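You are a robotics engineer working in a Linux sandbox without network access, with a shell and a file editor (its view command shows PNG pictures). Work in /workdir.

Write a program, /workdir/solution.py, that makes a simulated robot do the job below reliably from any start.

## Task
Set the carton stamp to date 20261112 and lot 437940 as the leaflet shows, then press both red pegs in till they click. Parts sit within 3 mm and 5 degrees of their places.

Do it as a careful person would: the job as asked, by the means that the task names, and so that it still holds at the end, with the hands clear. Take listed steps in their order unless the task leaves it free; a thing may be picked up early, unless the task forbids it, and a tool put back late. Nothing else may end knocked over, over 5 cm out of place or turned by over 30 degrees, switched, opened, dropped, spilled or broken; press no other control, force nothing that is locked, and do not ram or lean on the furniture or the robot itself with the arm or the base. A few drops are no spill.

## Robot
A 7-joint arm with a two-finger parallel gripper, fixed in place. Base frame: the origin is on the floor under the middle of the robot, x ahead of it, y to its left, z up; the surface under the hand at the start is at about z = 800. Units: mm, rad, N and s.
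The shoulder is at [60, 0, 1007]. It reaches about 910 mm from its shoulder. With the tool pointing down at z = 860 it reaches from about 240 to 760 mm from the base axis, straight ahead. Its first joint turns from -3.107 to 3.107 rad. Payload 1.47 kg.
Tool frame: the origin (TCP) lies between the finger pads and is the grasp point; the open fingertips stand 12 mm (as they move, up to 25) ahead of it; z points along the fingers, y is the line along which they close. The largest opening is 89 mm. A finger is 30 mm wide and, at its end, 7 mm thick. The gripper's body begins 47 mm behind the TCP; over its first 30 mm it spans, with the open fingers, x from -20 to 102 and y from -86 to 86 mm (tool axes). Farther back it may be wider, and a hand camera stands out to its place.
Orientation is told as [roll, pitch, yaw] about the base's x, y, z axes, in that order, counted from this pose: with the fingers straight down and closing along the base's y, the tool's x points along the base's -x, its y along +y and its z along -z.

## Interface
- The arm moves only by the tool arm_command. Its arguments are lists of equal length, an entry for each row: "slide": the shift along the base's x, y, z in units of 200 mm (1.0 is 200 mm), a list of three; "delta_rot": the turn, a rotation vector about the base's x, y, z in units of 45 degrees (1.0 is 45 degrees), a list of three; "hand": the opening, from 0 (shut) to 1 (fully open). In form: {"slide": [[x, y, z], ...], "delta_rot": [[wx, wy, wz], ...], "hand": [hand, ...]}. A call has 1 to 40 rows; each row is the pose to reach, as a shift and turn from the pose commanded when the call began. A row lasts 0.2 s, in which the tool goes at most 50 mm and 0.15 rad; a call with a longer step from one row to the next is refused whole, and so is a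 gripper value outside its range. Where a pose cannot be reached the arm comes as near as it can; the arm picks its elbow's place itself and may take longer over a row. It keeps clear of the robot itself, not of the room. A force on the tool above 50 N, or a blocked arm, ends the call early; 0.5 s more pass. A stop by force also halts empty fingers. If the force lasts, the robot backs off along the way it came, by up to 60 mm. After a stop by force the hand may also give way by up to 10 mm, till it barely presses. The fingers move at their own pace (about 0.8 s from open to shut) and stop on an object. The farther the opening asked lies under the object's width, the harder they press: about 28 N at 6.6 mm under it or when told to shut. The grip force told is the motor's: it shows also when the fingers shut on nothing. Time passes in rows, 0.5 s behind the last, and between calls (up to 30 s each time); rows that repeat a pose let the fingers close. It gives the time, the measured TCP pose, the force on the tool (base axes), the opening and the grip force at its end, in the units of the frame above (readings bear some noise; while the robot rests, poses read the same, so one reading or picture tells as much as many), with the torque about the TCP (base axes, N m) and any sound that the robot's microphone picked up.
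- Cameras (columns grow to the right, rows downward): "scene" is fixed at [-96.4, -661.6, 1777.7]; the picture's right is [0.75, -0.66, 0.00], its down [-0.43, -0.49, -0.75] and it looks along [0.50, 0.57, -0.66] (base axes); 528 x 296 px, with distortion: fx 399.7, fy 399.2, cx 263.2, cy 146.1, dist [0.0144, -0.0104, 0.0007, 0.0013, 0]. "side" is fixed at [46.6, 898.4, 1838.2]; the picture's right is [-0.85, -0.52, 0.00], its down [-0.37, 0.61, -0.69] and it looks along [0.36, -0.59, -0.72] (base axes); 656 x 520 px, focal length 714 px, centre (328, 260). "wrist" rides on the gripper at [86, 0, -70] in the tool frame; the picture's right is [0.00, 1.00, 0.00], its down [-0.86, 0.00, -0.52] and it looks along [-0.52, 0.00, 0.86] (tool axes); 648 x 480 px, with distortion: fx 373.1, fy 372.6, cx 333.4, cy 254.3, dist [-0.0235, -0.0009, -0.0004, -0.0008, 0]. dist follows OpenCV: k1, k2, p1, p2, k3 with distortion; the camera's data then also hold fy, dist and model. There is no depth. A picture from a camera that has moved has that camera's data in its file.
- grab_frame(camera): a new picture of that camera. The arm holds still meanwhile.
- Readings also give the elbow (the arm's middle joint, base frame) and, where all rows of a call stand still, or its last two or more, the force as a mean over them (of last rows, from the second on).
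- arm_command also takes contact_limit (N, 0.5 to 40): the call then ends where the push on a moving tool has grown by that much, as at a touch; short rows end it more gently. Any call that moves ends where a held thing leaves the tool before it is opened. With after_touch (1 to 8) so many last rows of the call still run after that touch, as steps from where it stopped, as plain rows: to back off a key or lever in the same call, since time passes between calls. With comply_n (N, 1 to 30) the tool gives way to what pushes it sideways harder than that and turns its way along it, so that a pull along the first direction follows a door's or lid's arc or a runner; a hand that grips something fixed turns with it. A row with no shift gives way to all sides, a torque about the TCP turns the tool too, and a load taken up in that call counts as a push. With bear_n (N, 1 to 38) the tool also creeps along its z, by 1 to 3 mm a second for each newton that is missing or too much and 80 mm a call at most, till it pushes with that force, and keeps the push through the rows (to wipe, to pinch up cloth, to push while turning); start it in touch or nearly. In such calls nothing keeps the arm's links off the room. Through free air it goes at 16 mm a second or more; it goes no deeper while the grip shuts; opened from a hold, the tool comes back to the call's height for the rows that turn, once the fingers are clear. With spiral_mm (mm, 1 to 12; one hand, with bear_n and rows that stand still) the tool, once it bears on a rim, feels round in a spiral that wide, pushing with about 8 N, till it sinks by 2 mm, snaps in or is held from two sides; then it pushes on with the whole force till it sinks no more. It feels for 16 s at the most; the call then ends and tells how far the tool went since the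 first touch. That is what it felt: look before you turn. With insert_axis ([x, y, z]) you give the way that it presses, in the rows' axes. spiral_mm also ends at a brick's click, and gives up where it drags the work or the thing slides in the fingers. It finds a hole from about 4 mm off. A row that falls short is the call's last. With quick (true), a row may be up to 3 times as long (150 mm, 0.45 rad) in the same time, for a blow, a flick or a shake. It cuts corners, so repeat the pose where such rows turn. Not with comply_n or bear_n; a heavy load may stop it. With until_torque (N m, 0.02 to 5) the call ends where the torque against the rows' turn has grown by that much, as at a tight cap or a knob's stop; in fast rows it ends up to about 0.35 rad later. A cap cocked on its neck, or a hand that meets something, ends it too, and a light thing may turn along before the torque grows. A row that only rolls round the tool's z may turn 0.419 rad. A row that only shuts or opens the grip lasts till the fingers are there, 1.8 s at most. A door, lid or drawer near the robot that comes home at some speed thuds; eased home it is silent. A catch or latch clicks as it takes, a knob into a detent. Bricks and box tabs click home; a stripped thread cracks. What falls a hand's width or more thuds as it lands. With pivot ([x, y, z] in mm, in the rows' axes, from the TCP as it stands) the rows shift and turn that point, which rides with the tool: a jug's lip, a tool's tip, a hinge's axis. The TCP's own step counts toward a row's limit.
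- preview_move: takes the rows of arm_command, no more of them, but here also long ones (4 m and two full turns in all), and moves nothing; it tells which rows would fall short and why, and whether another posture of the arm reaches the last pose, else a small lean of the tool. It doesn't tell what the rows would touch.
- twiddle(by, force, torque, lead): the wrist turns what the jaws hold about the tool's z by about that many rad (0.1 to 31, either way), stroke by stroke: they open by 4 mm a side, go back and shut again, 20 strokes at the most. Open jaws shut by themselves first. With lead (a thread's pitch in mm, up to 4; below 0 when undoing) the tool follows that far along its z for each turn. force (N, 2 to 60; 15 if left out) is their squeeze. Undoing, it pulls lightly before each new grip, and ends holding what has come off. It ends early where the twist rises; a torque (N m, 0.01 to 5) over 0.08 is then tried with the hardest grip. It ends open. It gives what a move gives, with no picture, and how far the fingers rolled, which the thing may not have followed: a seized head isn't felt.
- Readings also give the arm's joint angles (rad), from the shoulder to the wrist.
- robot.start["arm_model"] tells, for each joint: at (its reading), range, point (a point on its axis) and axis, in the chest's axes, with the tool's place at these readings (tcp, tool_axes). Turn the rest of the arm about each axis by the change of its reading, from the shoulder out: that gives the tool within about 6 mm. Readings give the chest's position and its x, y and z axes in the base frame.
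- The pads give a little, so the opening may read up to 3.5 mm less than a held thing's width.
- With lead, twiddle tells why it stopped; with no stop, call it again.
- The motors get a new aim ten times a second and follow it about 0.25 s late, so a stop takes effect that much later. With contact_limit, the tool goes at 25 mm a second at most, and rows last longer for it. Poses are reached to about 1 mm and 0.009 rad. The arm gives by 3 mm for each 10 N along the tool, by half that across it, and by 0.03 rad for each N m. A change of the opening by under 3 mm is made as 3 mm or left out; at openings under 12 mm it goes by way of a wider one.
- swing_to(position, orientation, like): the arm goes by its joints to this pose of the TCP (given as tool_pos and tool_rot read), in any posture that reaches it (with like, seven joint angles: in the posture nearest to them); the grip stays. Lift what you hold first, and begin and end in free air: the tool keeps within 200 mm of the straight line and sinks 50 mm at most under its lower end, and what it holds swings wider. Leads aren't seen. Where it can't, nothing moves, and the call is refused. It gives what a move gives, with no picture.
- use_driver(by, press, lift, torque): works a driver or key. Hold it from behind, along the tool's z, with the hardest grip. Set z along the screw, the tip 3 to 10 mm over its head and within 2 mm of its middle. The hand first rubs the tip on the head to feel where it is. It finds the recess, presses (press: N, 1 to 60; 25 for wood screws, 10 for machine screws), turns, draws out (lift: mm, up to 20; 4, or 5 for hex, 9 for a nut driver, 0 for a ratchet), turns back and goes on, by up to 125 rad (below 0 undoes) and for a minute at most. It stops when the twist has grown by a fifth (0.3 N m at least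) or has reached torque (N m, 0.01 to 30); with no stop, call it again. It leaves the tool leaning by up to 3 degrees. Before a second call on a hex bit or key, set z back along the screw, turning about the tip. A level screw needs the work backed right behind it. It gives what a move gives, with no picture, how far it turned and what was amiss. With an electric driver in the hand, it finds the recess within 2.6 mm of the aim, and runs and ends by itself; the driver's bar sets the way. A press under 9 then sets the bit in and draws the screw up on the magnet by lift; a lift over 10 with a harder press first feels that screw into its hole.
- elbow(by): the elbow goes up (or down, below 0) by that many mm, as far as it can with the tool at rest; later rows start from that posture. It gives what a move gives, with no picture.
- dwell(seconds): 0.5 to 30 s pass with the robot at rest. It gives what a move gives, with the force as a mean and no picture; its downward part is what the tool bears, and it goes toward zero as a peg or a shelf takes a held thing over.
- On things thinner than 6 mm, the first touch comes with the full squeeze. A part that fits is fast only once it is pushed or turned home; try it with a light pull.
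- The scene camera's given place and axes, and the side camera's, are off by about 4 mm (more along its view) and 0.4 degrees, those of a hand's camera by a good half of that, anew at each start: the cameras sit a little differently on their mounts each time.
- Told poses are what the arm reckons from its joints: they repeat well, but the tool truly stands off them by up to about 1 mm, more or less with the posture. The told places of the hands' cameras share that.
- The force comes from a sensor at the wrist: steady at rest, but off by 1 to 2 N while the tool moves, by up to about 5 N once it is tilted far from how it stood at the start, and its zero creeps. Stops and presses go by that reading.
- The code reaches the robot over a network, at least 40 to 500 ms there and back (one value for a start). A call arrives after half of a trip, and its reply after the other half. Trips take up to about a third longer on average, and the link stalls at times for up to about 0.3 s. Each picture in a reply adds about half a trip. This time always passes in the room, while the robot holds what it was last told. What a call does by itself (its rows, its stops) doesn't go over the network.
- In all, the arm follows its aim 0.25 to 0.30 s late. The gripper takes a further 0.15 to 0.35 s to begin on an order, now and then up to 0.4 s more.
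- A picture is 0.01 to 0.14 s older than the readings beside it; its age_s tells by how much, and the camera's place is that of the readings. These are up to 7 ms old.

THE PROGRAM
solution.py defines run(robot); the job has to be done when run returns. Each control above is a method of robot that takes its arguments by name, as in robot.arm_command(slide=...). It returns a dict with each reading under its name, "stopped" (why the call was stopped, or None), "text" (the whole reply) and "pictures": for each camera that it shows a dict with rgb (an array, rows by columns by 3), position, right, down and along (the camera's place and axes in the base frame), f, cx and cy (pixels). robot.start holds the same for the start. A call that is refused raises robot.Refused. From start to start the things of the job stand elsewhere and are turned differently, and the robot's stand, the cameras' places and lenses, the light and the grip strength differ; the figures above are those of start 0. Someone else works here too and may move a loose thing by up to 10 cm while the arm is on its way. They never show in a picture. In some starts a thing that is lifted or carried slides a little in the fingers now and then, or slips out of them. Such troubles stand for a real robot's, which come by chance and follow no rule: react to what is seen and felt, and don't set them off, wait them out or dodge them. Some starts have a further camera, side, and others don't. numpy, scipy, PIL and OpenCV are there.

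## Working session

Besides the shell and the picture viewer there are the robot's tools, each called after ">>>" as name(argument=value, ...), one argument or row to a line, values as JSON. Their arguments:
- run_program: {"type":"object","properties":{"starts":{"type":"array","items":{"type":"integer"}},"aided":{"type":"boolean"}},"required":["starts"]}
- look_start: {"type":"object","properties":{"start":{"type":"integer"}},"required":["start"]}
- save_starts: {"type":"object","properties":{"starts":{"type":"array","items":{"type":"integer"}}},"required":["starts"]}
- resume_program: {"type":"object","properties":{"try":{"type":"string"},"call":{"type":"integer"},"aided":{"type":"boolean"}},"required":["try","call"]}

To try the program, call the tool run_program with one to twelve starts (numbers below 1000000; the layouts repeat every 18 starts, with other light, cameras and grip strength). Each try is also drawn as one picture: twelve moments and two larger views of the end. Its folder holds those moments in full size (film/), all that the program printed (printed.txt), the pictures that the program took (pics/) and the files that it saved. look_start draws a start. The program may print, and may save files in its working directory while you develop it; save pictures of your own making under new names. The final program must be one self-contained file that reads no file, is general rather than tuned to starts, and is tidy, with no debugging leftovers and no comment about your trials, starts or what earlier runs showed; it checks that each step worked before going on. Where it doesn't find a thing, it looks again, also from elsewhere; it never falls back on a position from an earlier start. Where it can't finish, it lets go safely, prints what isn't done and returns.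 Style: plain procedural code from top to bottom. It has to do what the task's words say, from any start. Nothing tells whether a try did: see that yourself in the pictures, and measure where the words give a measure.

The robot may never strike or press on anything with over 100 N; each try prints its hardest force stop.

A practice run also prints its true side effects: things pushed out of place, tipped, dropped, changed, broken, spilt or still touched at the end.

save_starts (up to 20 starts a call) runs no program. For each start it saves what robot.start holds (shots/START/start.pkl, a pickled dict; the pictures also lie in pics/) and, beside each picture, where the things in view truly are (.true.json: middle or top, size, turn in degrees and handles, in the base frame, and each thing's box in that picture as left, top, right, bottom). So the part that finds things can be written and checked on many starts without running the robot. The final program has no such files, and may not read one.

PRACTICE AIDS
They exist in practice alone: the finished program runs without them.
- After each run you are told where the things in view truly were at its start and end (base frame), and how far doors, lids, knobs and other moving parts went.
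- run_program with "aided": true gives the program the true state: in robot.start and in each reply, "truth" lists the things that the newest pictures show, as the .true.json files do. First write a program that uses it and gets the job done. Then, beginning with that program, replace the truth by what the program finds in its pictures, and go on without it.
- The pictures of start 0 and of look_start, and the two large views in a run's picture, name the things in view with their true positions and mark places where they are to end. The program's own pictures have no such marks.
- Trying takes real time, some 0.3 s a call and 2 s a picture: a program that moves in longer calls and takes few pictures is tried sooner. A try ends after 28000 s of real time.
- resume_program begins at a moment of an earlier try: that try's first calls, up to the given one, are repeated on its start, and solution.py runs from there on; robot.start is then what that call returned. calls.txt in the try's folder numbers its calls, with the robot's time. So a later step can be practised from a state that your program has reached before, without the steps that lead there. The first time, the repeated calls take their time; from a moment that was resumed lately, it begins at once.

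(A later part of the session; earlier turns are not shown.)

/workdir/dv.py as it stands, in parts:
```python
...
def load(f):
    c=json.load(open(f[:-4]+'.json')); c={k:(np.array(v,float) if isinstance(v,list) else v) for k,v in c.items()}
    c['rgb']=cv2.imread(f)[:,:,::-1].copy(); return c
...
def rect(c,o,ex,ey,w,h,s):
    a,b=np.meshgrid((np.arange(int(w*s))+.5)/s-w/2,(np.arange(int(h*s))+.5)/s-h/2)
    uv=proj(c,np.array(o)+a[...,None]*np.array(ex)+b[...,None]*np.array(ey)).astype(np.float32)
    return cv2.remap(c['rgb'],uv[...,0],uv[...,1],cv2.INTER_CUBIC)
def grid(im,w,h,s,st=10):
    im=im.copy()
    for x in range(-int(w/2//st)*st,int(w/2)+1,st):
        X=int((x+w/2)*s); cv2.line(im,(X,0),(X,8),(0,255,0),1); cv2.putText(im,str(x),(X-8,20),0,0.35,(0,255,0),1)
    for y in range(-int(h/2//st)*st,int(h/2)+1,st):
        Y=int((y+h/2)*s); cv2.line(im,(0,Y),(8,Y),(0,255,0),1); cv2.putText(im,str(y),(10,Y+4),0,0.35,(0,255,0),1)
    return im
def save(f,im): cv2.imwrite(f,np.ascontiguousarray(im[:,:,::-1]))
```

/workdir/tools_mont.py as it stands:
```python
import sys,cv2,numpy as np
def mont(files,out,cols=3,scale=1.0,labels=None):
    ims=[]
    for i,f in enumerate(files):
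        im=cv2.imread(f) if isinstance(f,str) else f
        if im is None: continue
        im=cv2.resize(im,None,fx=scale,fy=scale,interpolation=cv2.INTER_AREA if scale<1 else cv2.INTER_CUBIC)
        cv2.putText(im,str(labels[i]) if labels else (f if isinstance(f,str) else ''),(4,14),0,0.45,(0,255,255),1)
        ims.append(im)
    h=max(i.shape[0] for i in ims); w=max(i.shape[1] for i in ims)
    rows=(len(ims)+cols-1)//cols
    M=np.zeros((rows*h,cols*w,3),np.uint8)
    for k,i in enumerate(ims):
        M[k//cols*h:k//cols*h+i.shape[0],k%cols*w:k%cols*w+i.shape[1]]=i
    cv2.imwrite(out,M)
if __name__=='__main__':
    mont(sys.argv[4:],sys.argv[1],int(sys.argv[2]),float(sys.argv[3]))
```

View /workdir/view/a.png

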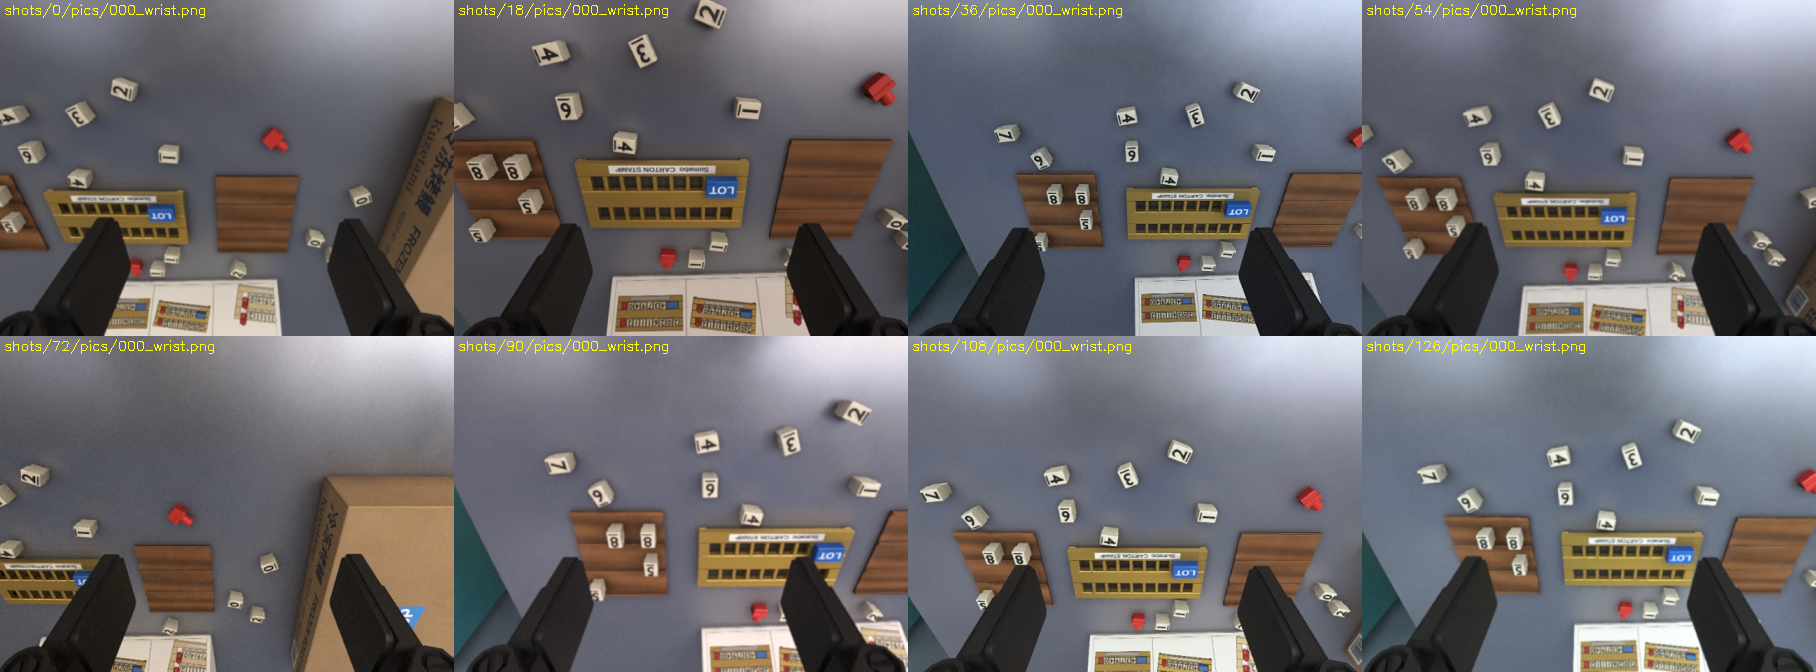

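```bash
cd /workdir
cat > lib0.py <<'E'
import numpy as np, cv2, pickle
from scipy.spatial.transform import Rotation as Rot
R0=np.diag([-1.,1,-1])
def rot_of(rpy): return Rot.from_euler('xyz',rpy).as_matrix()@R0
def rpy_of(R): return Rot.from_matrix(R@R0).as_euler('xyz')
def RZ(a): return Rot.from_rotvec([0,0,a]).as_matrix()
def RY(a): return Rot.from_rotvec([0,a,0]).as_matrix()
def RX(a): return Rot.from_rotvec([a,0,0]).as_matrix()
class A: pass
S=A()
def init(robot):
    S.r=robot; S.p=np.array(robot.start['tool_pos'],float); S.R=rot_of(robot.start['tool_rot']); S.h=1.0; S.last=robot.start
    m=robot.start['arm_model']
    S.q0=np.array(m['at']); S.ax=np.array(m['axis']); S.ax/=np.linalg.norm(S.ax,axis=1)[:,None]
    S.pt=np.array(m['point'])+robot.start['chest position']; S.tcp=np.array(m['tcp'])+robot.start['chest position']; S.Rt=np.array(m['tool_axes']).T; S.lim=np.array(m['range'])
def fk(q):
    R=np.eye(3); t=np.zeros(3); ax=[];pt=[]
    for i in range(7):
        ax.append(R@S.ax[i]); pt.append(R@S.pt[i]+t)
        Q=cv2.Rodrigues(S.ax[i]*(q[i]-S.q0[i]))[0]
        t=t+R@(S.pt[i]-Q@S.pt[i]); R=R@Q
    return R@S.tcp+t,R@S.Rt,np.array(ax),np.array(pt)
def ik(p,R,q):
    q=np.array(q,float); fr=[0,1,3,4,5,6]
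    for it in range(60):
        P,Q,ax,pt=fk(q)
        e=np.r_[p-P,200*cv2.Rodrigues(R@Q.T)[0].ravel()]
        if np.linalg.norm(e)<0.05: return q
        J=np.vstack([np.cross(ax,P-pt).T,200*ax.T])[:,fr]
        d=np.linalg.solve(J.T@J+25*np.eye(6),J.T@e); d*=min(1,0.5/np.abs(d).max())
        q[fr]+=d; q[6]=(q[6]+np.pi)%(2*np.pi)-np.pi; q[:6]=np.clip(q[:6],S.lim[:6,0],S.lim[:6,1])
    return None
def brief(o): return ' '.join(l for l in o['text'].split('\n') if not l.startswith(('chest','elbow','joints allow')))
def swing(p,R,q=None):
    p=np.array(p,float)
    if q is None: q=ik(p,R,[np.arctan2(p[1],p[0]-60),0.3,0,1.5,0,1.2,0])
    k={} if q is None else dict(like=[float(a) for a in q])
    o=S.r.swing_to(position=[float(a) for a in p],orientation=[float(a) for a in rpy_of(R)],**k)
    S.p=p;S.R=R;S.last=o;S.q=q
    return o
def move(p,R=None,h=None,step=40,hold=1,**k):
    p=np.array(p,float); R=S.R if R is None else R; h=S.h if h is None else h
    d=p-S.p; w=Rot.from_matrix(R@S.R.T).as_rotvec()
    n=int(max(1,np.ceil(np.linalg.norm(d)/step),np.ceil(np.linalg.norm(w)/0.13)))
    fr=[(i+1)/n for i in range(n)]+[1]*hold
    o=S.r.arm_command(slide=[list(d*f/200) for f in fr],delta_rot=[list(w*f/(np.pi/4)) for f in fr],hand=[h]*len(fr),**k)
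    S.p=p;S.R=R;S.h=h;S.last=o
    if o['stopped'] or np.linalg.norm(np.array(o['tool_pos'])-p)>4:
        print('STOP',o['stopped'],'|',p,brief(o)); S.p=np.array(o['tool_pos']); S.R=rot_of(o['tool_rot'])
    return o
def grip(w,hold=0): return move(S.p,h=w/89,hold=hold)
CAM=np.array([86,0,-70.]); ALONG=np.array([-0.5185,0,0.8551])
def lookpose(target,dist,az,tilt):
    R=RZ(az)@RY(0.545-tilt)@R0
    return np.array(target)-dist*(R@ALONG)-R@CAM,R
def look(*a): return move(*lookpose(*a))
def pic(c='wrist'): return S.r.grab_frame(camera=c)
E
cat lib0.py > solution.py; cat >> solution.py <<'E'
def run(robot):
    init(robot)
    c=robot.start['pictures']['side']
    p=np.array([330,450,1230.])
    v=p+[0,0,60]-c['position']; v/=np.linalg.norm(v)
    z=np.cross(v,[0,0,1.]); z/=np.linalg.norm(z); z*=np.sign(z[0])
    p=np.array([520,560,1330.]); v=p-70*z-c['position']; v/=np.linalg.norm(v); z=np.cross(v,[0,0,1.]); z/=np.linalg.norm(z); z*=np.sign(z[0])
    for R in (np.c_[np.cross(v,z),v,z],np.c_[v,np.cross(z,v),z]):
        o=swing(p,R); print(brief(o),S.q,p,R.round(4).tolist()); pic('side')
    grip(40); pic('side')
    o=swing([450,230,1000],R0); print(brief(o),S.q)
    o=swing([450,230,900],RZ(1.57)@R0); print(brief(o),S.q)
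    o=swing([380,300,900],RZ(0.3)@R0); print(brief(o),S.q)
    for w in (89,60,44,36,28,20,12,0):
        o=move([380,300,835],h=w/89,hold=4); print('W',w,brief(o)); pic()
        o=move([380,300,805],contact_limit=3,step=2)
        o=robot.dwell(seconds=0.5); print('  dwell',brief(o))
    o=move([380,300,900]); print(brief(o))
E
```

```text
(no output)
```

>>> run_program(
  starts=[0],
)

```text
start 0: the program ran to its end; ended at 82 s after 42 calls; force stops 0; side effects: none; picture: runs/004_start0/film.png
truly, at the start (base frame, mm): brass stamp frame middle [627.0, 40.0, 817.0], turned -90.0 degrees; number two type block middle [761.0, 261.0, 815.0], turned 150.0 degrees; number zero type block middle [570.0, 471.0, 815.0], turned -156.0 degrees; number two type block middle [719.0, 455.0, 815.0], turned 165.0 degrees; number six type block middle [487.0, -70.0, 815.0], turned -88.0 degrees; number one type block middle [761.0, 92.0, 815.0], turned 175.0 degrees; number one type block middle [490.0, 149.0, 815.0], turned -5.0 degrees; number one type block middle [719.0, 127.0, 815.0], turned 171.0 degrees; number two type block middle [390.0, 100.0, 815.0], turned 159.0 degrees; number four type block middle [427.0, -76.0, 815.0], turned 10.0 degrees; number three type block middle [426.0, 27.0, 815.0], turned -67.0 degrees; number seven type block middle [455.0, -268.0, 815.0], turned 6.0 degrees; number nine type block middle [500.0, -222.0, 815.0], turned 113.0 degrees; number four type block middle [537.0, -6.0, 815.0], turned -9.0 degrees; number zero type block middle [671.0, 408.0, 815.0], turned 165.0 degrees; red locking peg middle [470.0, 316.0, 810.0], turned -130.0 degrees
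truly, at the end (base frame, mm): brass stamp frame middle [627.0, 40.0, 817.0], turned -90.0 degrees; number two type block middle [761.0, 261.0, 815.0], turned 150.0 degrees; number zero type block middle [570.0, 471.0, 815.0], turned -156.0 degrees; number two type block middle [719.0, 455.0, 815.0], turned 165.0 degrees; number six type block middle [487.0, -70.0, 815.0], turned -88.0 degrees; number one type block middle [761.0, 92.0, 815.0], turned 175.0 degrees; number one type block middle [490.0, 149.0, 815.0], turned -5.0 degrees; number one type block middle [719.0, 127.0, 815.0], turned 171.0 degrees; number two type block middle [390.0, 100.0, 815.0], turned 159.0 degrees; number four type block middle [427.0, -76.0, 815.0], turned 10.0 degrees; number three type block middle [426.0, 27.0, 815.0], turned -67.0 degrees; number seven type block middle [455.0, -268.0, 815.0], turned 6.0 degrees; number nine type block middle [500.0, -222.0, 815.0], turned 113.0 degrees; number four type block middle [537.0, -6.0, 815.0], turned -9.0 degrees; number zero type block middle [671.0, 408.0, 815.0], turned 165.0 degrees; red locking peg middle [470.0, 316.0, 810.0], turned -130.0 degrees
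 torque: [-0.01, -0.01, 0.0] grip_width: 20.0 grasp_force: 0.0 joint angles: [0.459, 0.129, 0.295, 2.342, -0.061, 0.675, -2.641]
W 12 clock: 70.2 tool_pos: [379.9, 299.7, 835.1] tool_rot: [0.0, 0.0, 0.297] force: [-0.3, 0.0, -0.1] mean force: [-0.17, -0.11, -0.14] torque: [0.0, -0.04, -0.01] grip_width: 12.0 grasp_force: 0.0 joint angles: [0.456, 0.106, 0.298, 2.337, -0.049, 0.703, -2.649]
STOP stopped in row 7: the force on the tool changed by as much as was asked; the commanded pose now lies on the row's line, as far along as the tool got | [380. 300. 805.] clock: 73.1 tool_pos: [380.0, 299.6, 825.3] tool_rot: [0.0, 0.0, 0.297] force: [-0.4, -0.1, 0.5] torque: [-0.03, -0.02, 0.0] grip_width: 12.0 grasp_force: 0.0 joint angles: [0.456, 0.129, 0.297, 2.344, -0.061, 0.675, -2.641] stopped in row 7: the force on the tool changed by as much as was asked; the commanded pose now lies on the row's line, as far along as the tool got
  dwell clock: 74.5 tool_pos: [380.1, 299.8, 825.3] tool_rot: [0.0, 0.0, 0.297] force: [-0.2, -0.1, 0.3] mean force: [-0.22, -0.13, 0.23] torque: [0.0, -0.03, 0.0] grip_width: 12.0 grasp_force: 0.1 joint angles: [0.457, 0.129, 0.297, 2.344, -0.063, 0.675, -2.641]
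W 0 clock: 76.4 tool_pos: [379.9, 300.9, 835.3] tool_rot: [0.0, 0.0, 0.297] force: [-0.1, 0.0, 0.0] mean force: [-0.17, -0.04, 0.0] torque: [0.0, -0.02, 0.0] grip_width: 0.0 grasp_force: 22.8 joint angles: [0.456, 0.108, 0.3, 2.335, -0.051, 0.703, -2.646]
STOP stopped in row 7: the force on the tool changed by as much as was asked; the commanded pose now lies on the row's line, as far along as the tool got | [380. 300. 805.] clock: 79.4 tool_pos: [379.1, 300.5, 824.4] tool_rot: [-0.002, 0.0, 0.297] force: [-0.1, 0.2, 0.4] torque: [-0.05, -0.01, 0.0] grip_width: 0.0 grasp_force: 22.6 joint angles: [0.456, 0.131, 0.3, 2.346, -0.063, 0.672, -2.637] stopped in row 7: the force on the tool changed by as much as was asked; the commanded pose now lies on the row's line, as far along as the tool got
  dwell clock: 80.8 tool_pos: [379.1, 300.5, 824.4] tool_rot: [-0.002, 0.0, 0.297] force: [-0.2, 0.0, 0.2] mean force: [-0.23, 0.06, 0.13] torque: [-0.01, -0.03, 0.0] grip_width: 0.0 grasp_force: 23.0 joint angles: [0.456, 0.131, 0.3, 2.346, -0.063, 0.672, -2.637]
clock: 82.3 tool_pos: [380.8, 299.9, 899.8] tool_rot: [0.0, -0.002, 0.297] force: [-0.3, 0.1, -0.4] torque: [-0.03, -0.04, 0.0] grip_width: 0.0 grasp_force: 23.0 joint angles: [0.442, -0.019, 0.311, 2.265, 0.005, 0.892, -2.691]
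```

```bash
cd /workdir; P=runs/004_start0; head -7 $P/printed.txt | cut -c1-520; grep -E "^W|dwell" $P/printed.txt | sed -E 's/torque: \[[^]]*\]//; s/joint angles.*//; s/ force: \[[^]]*\]//' | cut -c1-200; ls $P/pics/*.png | tr '\n' ' '
python3 - <<'E'
from dv import *
import ast
P='runs/004_start0/'
L=[l for l in open(P+'printed.txt') if '[[' in l]
Rs=[np.array(ast.literal_eval(l[l.index('[['):])) for l in L[:2]]
fs=sorted(glob.glob(P+'pics/*side.png'))[1:]
o=[];p=np.array([520,560,1330.])
for f,R,k in zip(fs,[Rs[0],Rs[1],Rs[1]],[0,1,1]):
    c=load(f); ex=R[:,k]; 
    o.append(grid(rect(c,p-R[:,2]*130,ex,R[:,2],280,380,2),280,380,2,20))
save('view/a.png',np.hstack(o))
E
```

```text
clock: 3.2 tool_pos: [519.7, 559.6, 1330.0] tool_rot: [-1.574, 0.831, 2.4] force: [1.2, -0.2, -0.4] torque: [0.04, -0.05, 0.14] grip_width: 88.8 grasp_force: 0.1 joint angles: [0.407, 0.476, 0.993, 1.276, 1.206, -0.506, -0.866] [ 0.99049526  0.28243603  0.          1.53526217  0.57274959 -0.29148025
  0.184199  ] [ 520.  560. 1330.] [[0.4981, 0.5481, 0.6719], [-0.4519, -0.4973, 0.7406], [0.7401, -0.6725, -0.0]]
clock: 7.6 tool_pos: [520.1, 559.9, 1329.7] tool_rot: [-1.572, -0.733, 2.408] force: [0.9, -0.1, -0.6] torque: [0.06, -0.07, 0.1] grip_width: 88.8 grasp_force: 0.1 joint angles: [0.838, 0.3, 0.243, 1.471, 0.841, -0.312, 1.414] None [ 520.  560. 1330.] [[0.5481, -0.4981, 0.6719], [-0.4973, 0.4519, 0.7406], [-0.6725, -0.7401, -0.0]]
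clock: 16.4 tool_pos: [450.2, 229.9, 999.9] tool_rot: [0.002, 0.003, -0.004] force: [-0.2, 0.3, 0.1] torque: [-0.04, -0.03, 0.0] grip_width: 40.0 grasp_force: 0.1 joint angles: [0.464, -0.073, 0.065, 2.028, 0.009, 1.189, -2.615] [ 5.32534761e-01 -7.52712030e-02  0.00000000e+00  2.03008251e+00
  5.26540490e-05  1.18676253e+00 -2.60904361e+00]
clock: 22.7 tool_pos: [450.0, 229.9, 900.1] tool_rot: [0.002, 0.0, 1.569] force: [-0.1, 0.0, 0.0] torque: [0.0, -0.02, 0.0] grip_width: 40.0 grasp_force: 0.1 joint angles: [0.391, 0.026, 0.143, 2.213, -0.005, 0.902, 2.108] [5.32427602e-01 2.66215537e-02 0.00000000e+00 2.21387795e+00
 3.30173897e-05 9.01074179e-01 2.10403077e+00]
W 89 clock: 31.3 tool_pos: [379.3, 300.0, 835.0] tool_rot: [-0.002, 0.0, 0.297] mean force: [0.16, 0.21, -0.29]  grip_width: 88.8 grasp_force: 0.1 
  dwell clock: 36.8 tool_pos: [379.8, 300.0, 812.6] tool_rot: [-0.002, 0.0, 0.297] mean force: [-0.06, -0.07, 0.17]  grip_width: 88.8 grasp_force: 0.1 
W 60 clock: 38.7 tool_pos: [379.9, 299.8, 835.3] tool_rot: [-0.002, 0.0, 0.297] mean force: [-0.13, 0.1, 0.09]  grip_width: 60.1 grasp_force: 0.1 
  dwell clock: 43.4 tool_pos: [379.9, 300.2, 821.3] tool_rot: [-0.002, 0.0, 0.297] mean force: [-0.05, -0.32, 0.52]  grip_width: 60.1 grasp_force: 0.1 
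W 44 clock: 45.3 tool_pos: [379.9, 300.1, 834.8] tool_rot: [-0.002, 0.0, 0.297] mean force: [-0.06, 0.02, -0.09]  grip_width: 43.9 grasp_force: 0.0 
  dwell clock: 49.7 tool_pos: [380.2, 300.0, 823.9] tool_rot: [-0.002, 0.0, 0.297] mean force: [-0.05, -0.14, 0.27]  grip_width: 43.9 grasp_force: 0.0 
W 36 clock: 51.6 tool_pos: [379.9, 300.1, 835.1] tool_rot: [-0.002, 0.0, 0.297] mean force: [-0.1, 0.03, 0.12]  grip_width: 36.0 grasp_force: 0.1 
  dwell clock: 55.9 tool_pos: [380.3, 300.1, 824.7] tool_rot: [0.0, 0.0, 0.297] mean force: [-0.09, 0.04, 0.18]  grip_width: 36.0 grasp_force: 0.1 
W 28 clock: 57.9 tool_pos: [379.8, 299.8, 835.2] tool_rot: [0.0, 0.0, 0.297] mean force: [-0.16, 0.16, -0.08]  grip_width: 27.9 grasp_force: 0.0 
  dwell clock: 62.1 tool_pos: [379.9, 300.1, 825.2] tool_rot: [0.0, 0.0, 0.297] mean force: [-0.21, 0.05, 0.07]  grip_width: 27.9 grasp_force: 0.1 
W 20 clock: 64.0 tool_pos: [380.0, 299.8, 834.9] tool_rot: [0.0, 0.0, 0.297] mean force: [-0.19, 0.01, -0.08]  grip_width: 20.0 grasp_force: 0.1 
  dwell clock: 68.3 tool_pos: [380.2, 300.1, 825.4] tool_rot: [0.0, 0.0, 0.297] mean force: [-0.07, -0.17, 0.13]  grip_width: 20.0 grasp_force: 0.0 
W 12 clock: 70.2 tool_pos: [379.9, 299.7, 835.1] tool_rot: [0.0, 0.0, 0.297] mean force: [-0.17, -0.11, -0.14]  grip_width: 12.0 grasp_force: 0.0 
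  dwell clock: 74.5 tool_pos: [380.1, 299.8, 825.3] tool_rot: [0.0, 0.0, 0.297] mean force: [-0.22, -0.13, 0.23]  grip_width: 12.0 grasp_force: 0.1 
W 0 clock: 76.4 tool_pos: [379.9, 300.9, 835.3] tool_rot: [0.0, 0.0, 0.297] mean force: [-0.17, -0.04, 0.0]  grip_width: 0.0 grasp_force: 22.8 
  dwell clock: 80.8 tool_pos: [379.1, 300.5, 824.4] tool_rot: [-0.002, 0.0, 0.297] mean force: [-0.23, 0.06, 0.13]  grip_width: 0.0 grasp_force: 23.0 
runs/004_start0/pics/000_scene.png runs/004_start0/pics/000_side.png runs/004_start0/pics/000_wrist.png runs/004_start0/pics/002_side.png runs/004_start0/pics/005_side.png runs/004_start0/pics/007_side.png runs/004_start0/pics/015_wrist.png runs/004_start0/pics/020_wrist.png runs/004_start0/pics/025_wrist.png runs/004_start0/pics/030_wrist.png runs/004_start0/pics/035_wrist.png runs/004_start0/pics/040_wrist.png runs/004_start0/pics/045_wrist.png runs/004_start0/pics/050_wrist.png 
```

View /workdir/view/a.png

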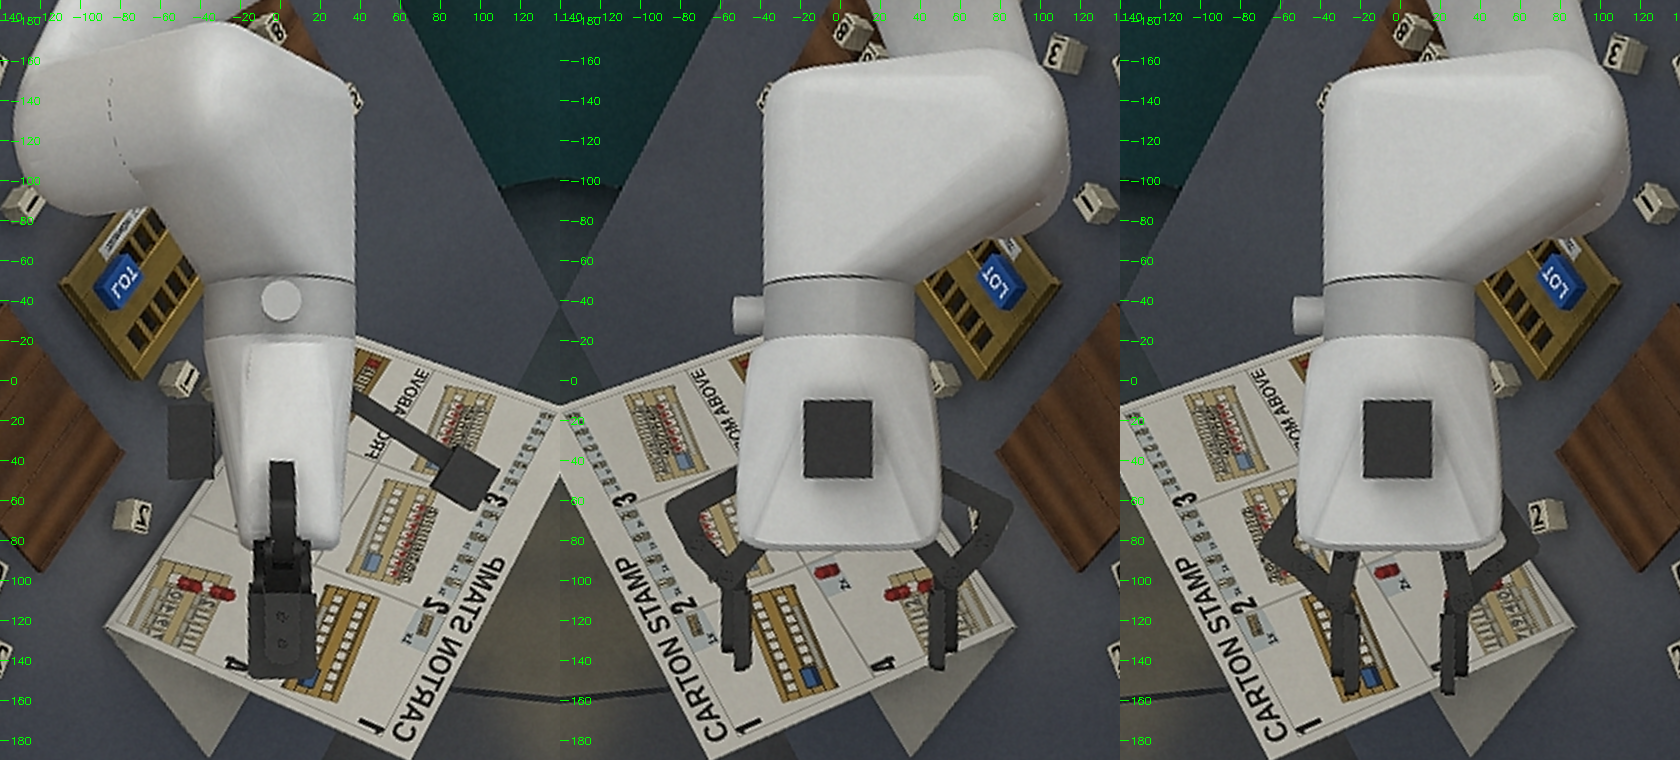

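```bash
cd /workdir
cat lib0.py > solution.py; cat >> solution.py <<'E'
def short(o): return ' '.join(f'{k}={o[k]}' for k in o if k in('clock','tool_pos','tool_rot','force','mean force','torque','grip_width','grasp_force') or k.startswith(('sound','heard')))+' '+str(o['stopped'] or '')[:40]
def exact(p,R=None):
    p=np.array(p,float); o=move(p,R)
    for i in range(3):
        e=p-o['tool_pos']
        if np.linalg.norm(e)<0.3: break
        o=move(S.p+e)
    return o
def run(robot):
    init(robot)
    for T in ([470,316,810],[390,100,815]):
      for az in (-1.2,0.4,2.0,3.6):
        p,R=lookpose(T,150,az,0.55); swing(p+[0,0,60],R); move(p); pic()
        move(p+[0,0,60])
    swing(*lookpose([627,40,820],330,0,0.3)); pic()
    b=np.array([390,100,845.]); Rb=RZ(np.radians(159)); R=Rb@R0
    g=b+Rb@[4,0,0]
    swing(g+[0,0,80],R); grip(42); pic()
    print(short(exact(g+[0,0,25]))); pic(); print(short(exact(g))); pic()
    o=grip(0); print(o['text']); pic()
    o=move(g+[0,0,70]); print(short(o)); pic()
    Rf=RZ(-np.pi/2); F=np.array([627,40,0.])
    t=F+Rf@[-96+4,28,0]
    print(short(swing(t+[0,0,915],Rf@R0))); pic()
    print(short(exact(t+[0,0,870]))); pic()
    for d in ([0,0],[1,0],[2,0],[3,0],[-1,0],[-2,0],[-3,0],[0,1],[0,2],[0,3],[0,-1],[0,-2],[0,-3],[0,0]):
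        u=t+Rf@[d[0],d[1],0]
        a=exact(u+[0,0,868]); o=move(u+[0,0,858],step=1.5,contact_limit=3)
        print('D',d,a['tool_pos'],short(o)); move(S.p+[0,0,8])
    exact(t+[0,0,868]); pic()
    o=move(t+[0,0,845],step=2,contact_limit=4); print(short(o)); pic()
    o=grip(38); print(o['text']); o=move(S.p+[0,0,40]); pic()
    print([x for x in o['truth']] if 'truth' in o else '')
E
```

```text
(no output)
```

>>> run_program(
  starts=[0],
  aided=true,
)

```text
start 0: the program ran to its end; ended at 214 s after 135 calls; force stops 0; side effects: none; picture: runs/005_start0/film.png
truly, at the start (base frame, mm): brass stamp frame middle [627.0, 40.0, 817.0], turned -90.0 degrees; number two type block middle [761.0, 261.0, 815.0], turned 150.0 degrees; number zero type block middle [570.0, 471.0, 815.0], turned -156.0 degrees; number two type block middle [719.0, 455.0, 815.0], turned 165.0 degrees; number six type block middle [487.0, -70.0, 815.0], turned -88.0 degrees; number one type block middle [761.0, 92.0, 815.0], turned 175.0 degrees; number one type block middle [490.0, 149.0, 815.0], turned -5.0 degrees; number one type block middle [719.0, 127.0, 815.0], turned 171.0 degrees; number two type block middle [390.0, 100.0, 815.0], turned 159.0 degrees; number four type block middle [427.0, -76.0, 815.0], turned 10.0 degrees; number three type block middle [426.0, 27.0, 815.0], turned -67.0 degrees; number seven type block middle [455.0, -268.0, 815.0], turned 6.0 degrees; number nine type block middle [500.0, -222.0, 815.0], turned 113.0 degrees; number four type block middle [537.0, -6.0, 815.0], turned -9.0 degrees; number zero type block middle [671.0, 408.0, 815.0], turned 165.0 degrees; red locking peg middle [470.0, 316.0, 810.0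], turned -130.0 degrees
truly, at the end (base frame, mm): brass stamp frame middle [627.0, 40.0, 817.0], turned -90.0 degrees; number two type block middle [761.0, 261.0, 815.0], turned 150.0 degrees; number zero type block middle [570.0, 471.0, 815.0], turned -156.0 degrees; number two type block middle [719.0, 455.0, 815.0], turned 165.0 degrees; number six type block middle [487.0, -70.0, 815.0], turned -88.0 degrees; number one type block middle [761.0, 92.0, 815.0], turned 175.0 degrees; number one type block middle [490.0, 149.0, 815.0], turned -5.0 degrees; number one type block middle [719.0, 127.0, 815.0], turned 171.0 degrees; number two type block middle [660.0, 136.0, 826.0], turned -90.0 degrees; number four type block middle [427.0, -76.0, 815.0], turned 10.0 degrees; number three type block middle [426.0, 27.0, 815.0], turned -67.0 degrees; number seven type block middle [455.0, -268.0, 815.0], turned 6.0 degrees; number nine type block middle [500.0, -222.0, 815.0], turned 113.0 degrees; number four type block middle [537.0, -6.0, 815.0], turned -9.0 degrees; number zero type block middle [671.0, 408.0, 815.0], turned 165.0 degrees; red locking peg middle [470.0, 316.0, 810.0], turned -130.0 degrees
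[-0.2, -0.0, 1007.1]
chest axes: [[1.0, 0.0, 0.0], [0.0, 1.0, 0.0], [0.0, 0.0, 1.0]]
[{'name': 'brass stamp frame', 'centre': [627.0, 40.0, 817.0], 'size': [244.0, 118.0, 34.0], 'yaw': -90.0, 'tilt': 0, 'foot_top_z': [800.0, 834.0]}, {'name': 'number two type block', 'centre': [761.0, 261.0, 815.0], 'size': [20.0, 28.0, 30.0], 'yaw': 150.0, 'tilt': 0, 'foot_top_z': [800.0, 830.0]}, {'name': 'number zero type block', 'centre': [570.0, 471.0, 815.0], 'size': [20.0, 28.0, 30.0], 'yaw': -156.0, 'tilt': 0, 'foot_top_z': [800.0, 830.0]}, {'name': 'number two type block', 'centre': [719.0, 455.0, 815.0], 'size': [20.0, 28.0, 30.0], 'yaw': 165.0, 'tilt': 0, 'foot_top_z': [800.0, 830.0]}, {'name': 'number six type block', 'centre': [487.0, -70.0, 815.0], 'size': [20.0, 28.0, 30.0], 'yaw': -88.0, 'tilt': 0, 'foot_top_z': [800.0, 830.0]}, {'name': 'number one type block', 'centre': [761.0, 92.0, 815.0], 'size': [20.0, 28.0, 30.0], 'yaw': 175.0, 'tilt': 0, 'foot_top_z': [800.0, 830.0]}, {'name': 'number one type block', 'centre': [490.0, 149.0, 815.0], 'size': [20.0, 28.0, 30.0], 'yaw': -5.0, 'tilt': 0, 'foot_top_z': [800.0, 830.0]}, {'name': 'number one type block', 'centre': [719.0, 127.0, 815.0], 'size': [20.0, 28.0, 30.0], 'yaw': 171.0, 'tilt': 0, 'foot_top_z': [800.0, 830.0]}, {'name': 'number two type block', 'centre': [660.0, 136.0, 826.0], 'size': [20.0, 28.0, 30.0], 'yaw': -90.0, 'tilt': 29, 'foot_top_z': [806.0, 846.0]}, {'name': 'number four type block', 'centre': [427.0, -76.0, 815.0], 'size': [20.0, 28.0, 30.0], 'yaw': 10.0, 'tilt': 0, 'foot_top_z': [800.0, 830.0]}, {'name': 'number three type block', 'centre': [426.0, 27.0, 815.0], 'size': [20.0, 28.0, 30.0], 'yaw': -67.0, 'tilt': 0, 'foot_top_z': [800.0, 830.0]}, {'name': 'number seven type block', 'centre': [455.0, -268.0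, 815.0], 'size': [20.0, 28.0, 30.0], 'yaw': 6.0, 'tilt': 0, 'foot_top_z': [800.0, 830.0]}, {'name': 'number nine type block', 'centre': [500.0, -222.0, 815.0], 'size': [20.0, 28.0, 30.0], 'yaw': 113.0, 'tilt': 0, 'foot_top_z': [800.0, 830.0]}, {'name': 'number four type block', 'centre': [537.0, -6.0, 815.0], 'size': [20.0, 28.0, 30.0], 'yaw': -9.0, 'tilt': 0, 'foot_top_z': [800.0, 830.0]}, {'name': 'number zero type block', 'centre': [671.0, 408.0, 815.0], 'size': [20.0, 28.0, 30.0], 'yaw': 165.0, 'tilt': 0, 'foot_top_z': [800.0, 830.0]}, {'name': 'red locking peg', 'centre': [470.0, 316.0, 810.0], 'size': [20.0, 28.0, 40.0], 'yaw': -130.0, 'tilt': 90, 'foot_top_z': [800.0, 820.0]}]
```

```bash
cd /workdir; P=runs/005_start0; grep -vE "^(STOP|chest|elbow|joint|\[\{)" $P/printed.txt | sed -E 's/grip_width=/w=/; s/grasp_force=/gf=/; s/tool_//g; s/clock=[0-9.]+ //; s/: the force.*//' | cut -c1-220; python3 tools_mont.py view/a.png 4 0.72 $(ls $P/pics/*wrist.png | tail -11)
```

```text
pos=[386.4, 101.8, 870.0] rot=[0.002, -0.002, 2.775] force=[-0.1, -0.1, 0.1] torque=[0.01, -0.03, 0.0] w=42.0 gf=0.1 
pos=[386.7, 101.4, 845.0] rot=[0.002, -0.002, 2.773] force=[-0.4, 0.2, 0.0] torque=[-0.03, -0.06, 0.0] w=42.0 gf=0.0 
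clock: 85.8
pos: [386.6, 101.5, 845.1]
rot: [0.0, -0.002, 2.773]
force: [-0.3, 0.1, -0.1]
mean force: [-0.18, 0.2, 0.0]
torque: [-0.01, -0.05, 0.0]
grip_width: 27.9
grasp_force: 27.8
pos=[386.1, 100.5, 915.4] rot=[0.002, -0.004, 2.773] force=[-0.1, 0.0, -0.3] torque=[-0.01, -0.01, 0.01] w=27.9 gf=27.9 
pos=[655.0, 131.9, 915.3] rot=[0.004, 0.005, -1.573] force=[0.1, 0.0, -0.3] torque=[-0.01, 0.02, 0.01] w=27.9 gf=27.9 
pos=[655.1, 132.0, 870.2] rot=[0.002, -0.002, -1.574] force=[0.0, 0.0, -0.3] torque=[0.0, 0.0, 0.0] w=27.9 gf=27.8 
D [0, 0] [654.8, 132.0, 867.8] pos=[656.3, 132.1, 862.1] rot=[0.002, -0.002, -1.574] force=[0.9, 0.3, -0.1] torque=[-0.02, -0.07, 0.0] w=27.9 gf=27.5 stopped in row 7
D [1, 0] [654.8, 131.1, 867.9] pos=[654.8, 130.8, 863.2] rot=[0.0, -0.002, -1.574] force=[-0.5, 0.1, 0.4] torque=[-0.02, -0.01, 0.0] w=27.9 gf=27.2 stopped in row 7
D [2, 0] [655.3, 129.9, 868.1] pos=[656.3, 129.8, 861.8] rot=[0.002, -0.002, -1.574] force=[0.7, 0.0, 0.2] torque=[0.01, -0.07, 0.01] w=27.9 gf=27.7 stopped in row 7
D [3, 0] [655.4, 128.7, 867.8] pos=[654.4, 128.9, 863.0] rot=[0.0, -0.002, -1.574] force=[-0.6, 0.2, 0.2] torque=[-0.04, -0.05, 0.0] w=27.9 gf=28.3 stopped in row 6
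D [-1, 0] [654.9, 132.9, 867.9] pos=[655.7, 132.9, 862.3] rot=[0.005, -0.002, -1.574] force=[0.8, 0.3, 0.2] torque=[-0.01, -0.06, 0.0] w=27.9 gf=27.8 stopped in row 8
D [-2, 0] [655.3, 135.3, 868.3] pos=[655.6, 134.2, 862.7] rot=[0.007, -0.003, -1.574] force=[1.0, -0.7, 0.6] torque=[-0.07, -0.09, 0.01] w=27.9 gf=27.9 stopped in row 8
D [-3, 0] [654.4, 135.1, 868.2] pos=[654.7, 135.4, 863.2] rot=[0.003, -0.002, -1.574] force=[-0.2, 0.0, 0.0] torque=[-0.01, -0.04, 0.0] w=27.9 gf=28.4 stopped in row 6
D [0, 1] [656.0, 132.1, 868.5] pos=[656.9, 131.6, 861.0] rot=[0.005, -0.002, -1.574] force=[0.9, -0.1, 0.0] torque=[-0.01, -0.04, 0.01] w=27.9 gf=28.0 stopped in row 8
D [0, 2] [656.7, 131.8, 868.1] pos=[657.8, 131.9, 860.2] rot=[0.005, -0.002, -1.574] force=[0.1, 0.2, 0.6] torque=[-0.04, -0.07, 0.0] w=27.9 gf=27.8 stopped in row 8
D [0, 3] [657.8, 131.9, 868.2] pos=[658.1, 131.9, 858.2] rot=[0.003, -0.002, -1.574] force=[-0.1, 0.2, -0.2] torque=[-0.05, -0.02, 0.0] w=27.9 gf=27.8 
D [0, -1] [653.8, 132.1, 868.1] pos=[653.9, 131.9, 863.0] rot=[0.003, -0.002, -1.574] force=[-0.3, 0.2, 0.4] torque=[-0.04, -0.02, -0.01] w=27.9 gf=27.4 stopped in row 7
D [0, -2] [652.9, 132.1, 867.9] pos=[653.6, 132.1, 863.0] rot=[0.005, -0.002, -1.574] force=[-0.1, 0.3, 0.2] torque=[-0.05, -0.04, 0.01] w=27.9 gf=27.7 stopped in row 6
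D [0, -3] [652.2, 131.0, 868.4] pos=[651.7, 131.9, 863.1] rot=[0.003, -0.002, -1.574] force=[-0.5, 0.2, 0.3] torque=[-0.03, -0.09, 0.0] w=27.9 gf=28.0 stopped in row 7
D [0, 0] [655.0, 132.1, 867.8] pos=[655.7, 132.1, 862.1] rot=[0.009, 0.0, -1.574] force=[0.7, 0.2, -0.2] torque=[-0.03, -0.06, 0.01] w=27.9 gf=28.1 stopped in row 7
pos=[654.6, 132.2, 863.1] rot=[0.009, 0.0, -1.574] force=[-0.5, 0.3, 0.4] torque=[-0.05, -0.09, 0.0] w=27.9 gf=27.6 stopped in row 5
clock: 211.8
pos: [654.6, 132.2, 863.1]
rot: [0.009, 0.0, -1.574]
force: [-0.2, 0.2, -0.1]
mean force: [-0.34, 0.13, -0.09]
torque: [-0.04, -0.03, 0.01]
grip_width: 38.0
grasp_force: 0.1
```

View /workdir/view/a.png

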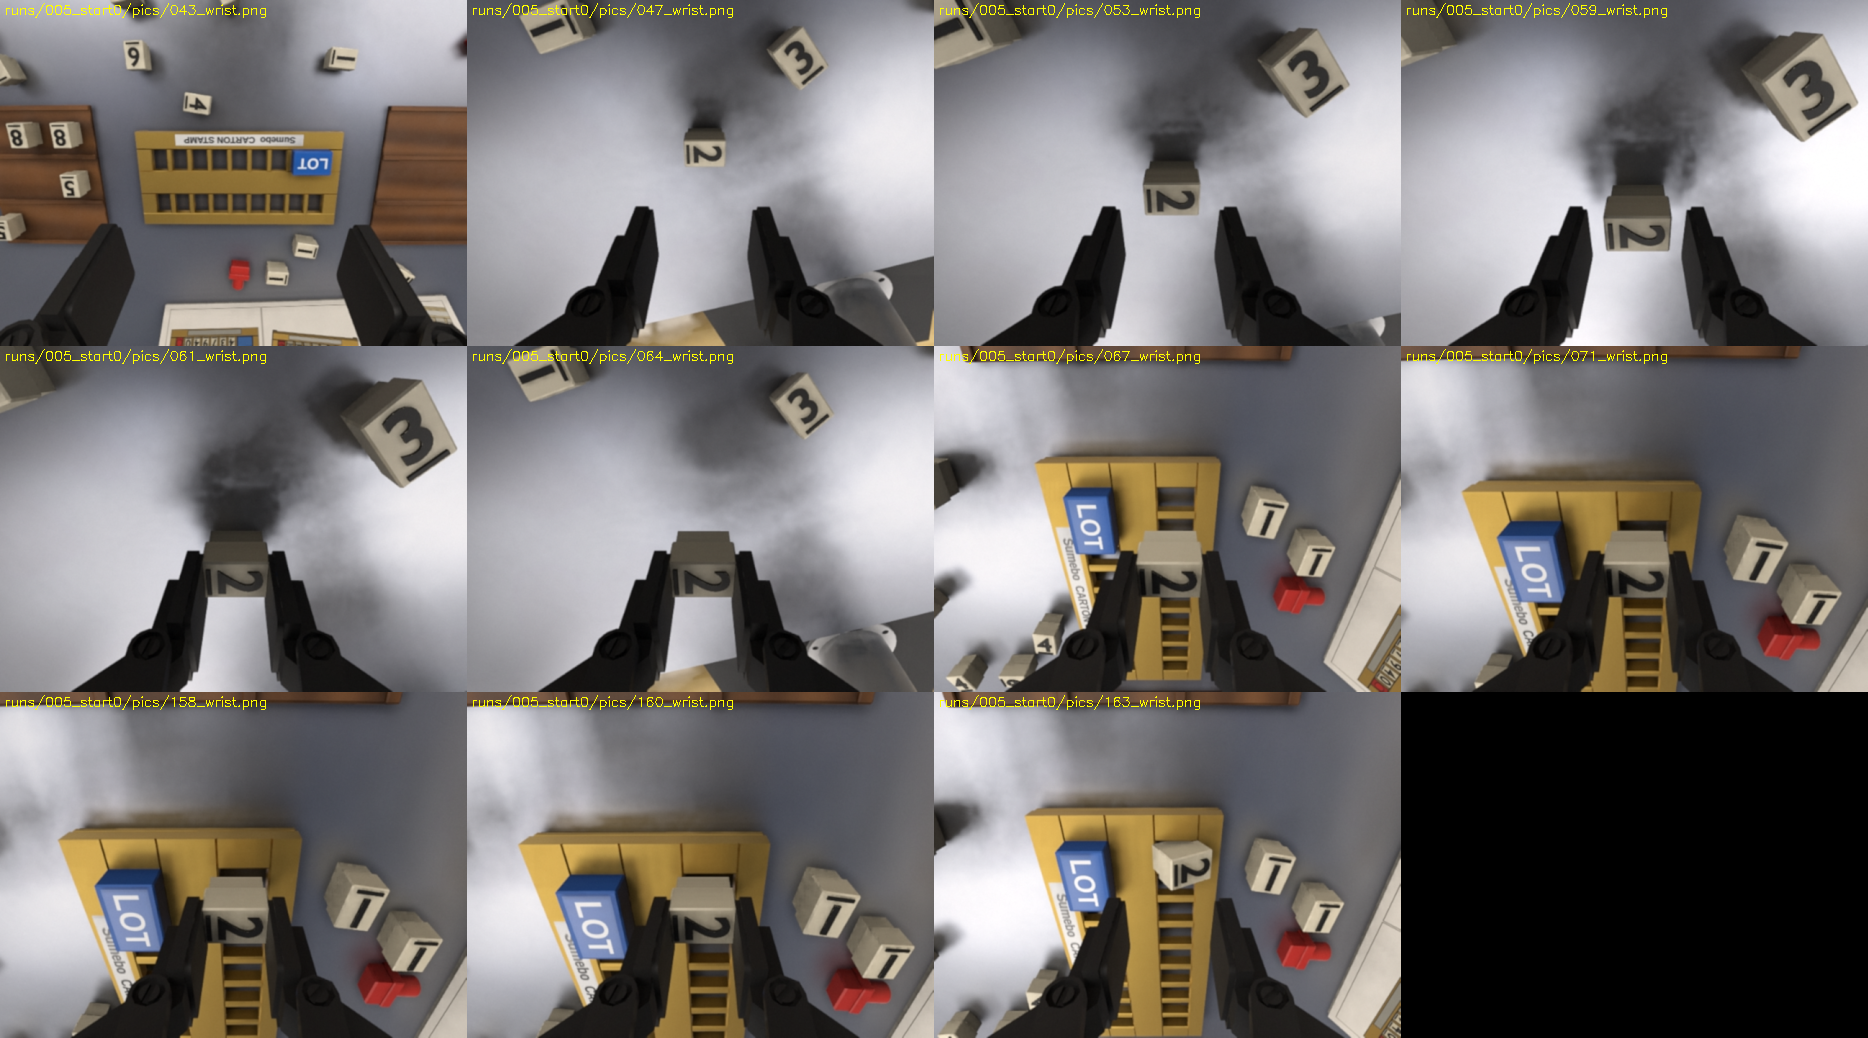

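```bash
cd /workdir
ls -l --time-style=full-iso runs/005_start0/ | head; python3 - <<'E'
from dv import *
P='runs/005_start0/pics/'
fs=sorted(glob.glob(P+'*wrist.png'))[1:9]
o=[]
for f in fs:
    c=load(f); im=c['rgb'][170:340,245:415]
    o.append(cv2.resize(cv2.convertScaleAbs(im,alpha=1.4),None,fx=2.5,fy=2.5,interpolation=cv2.INTER_CUBIC))
save('view/a.png',np.vstack([np.hstack(o[:4]),np.hstack(o[4:])]))
E
```

```text
total 1184
-rw-r--r-- 1 agent agent    3017 1970-01-01 00:00:00.000000000 +0000 calls.txt
drwxr-xr-x 2 agent agent    4096 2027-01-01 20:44:50.342589462 +0000 film
-rw-r--r-- 1 agent agent 1175527 1970-01-01 00:00:00.000000000 +0000 film.png
drwxr-xr-x 2 agent agent    4096 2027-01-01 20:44:42.781537434 +0000 pics
-rw-r--r-- 1 agent agent   15235 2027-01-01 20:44:42.794589186 +0000 printed.txt
-rw-r--r-- 1 agent agent    4615 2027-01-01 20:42:06.512008389 +0000 solution.py
```

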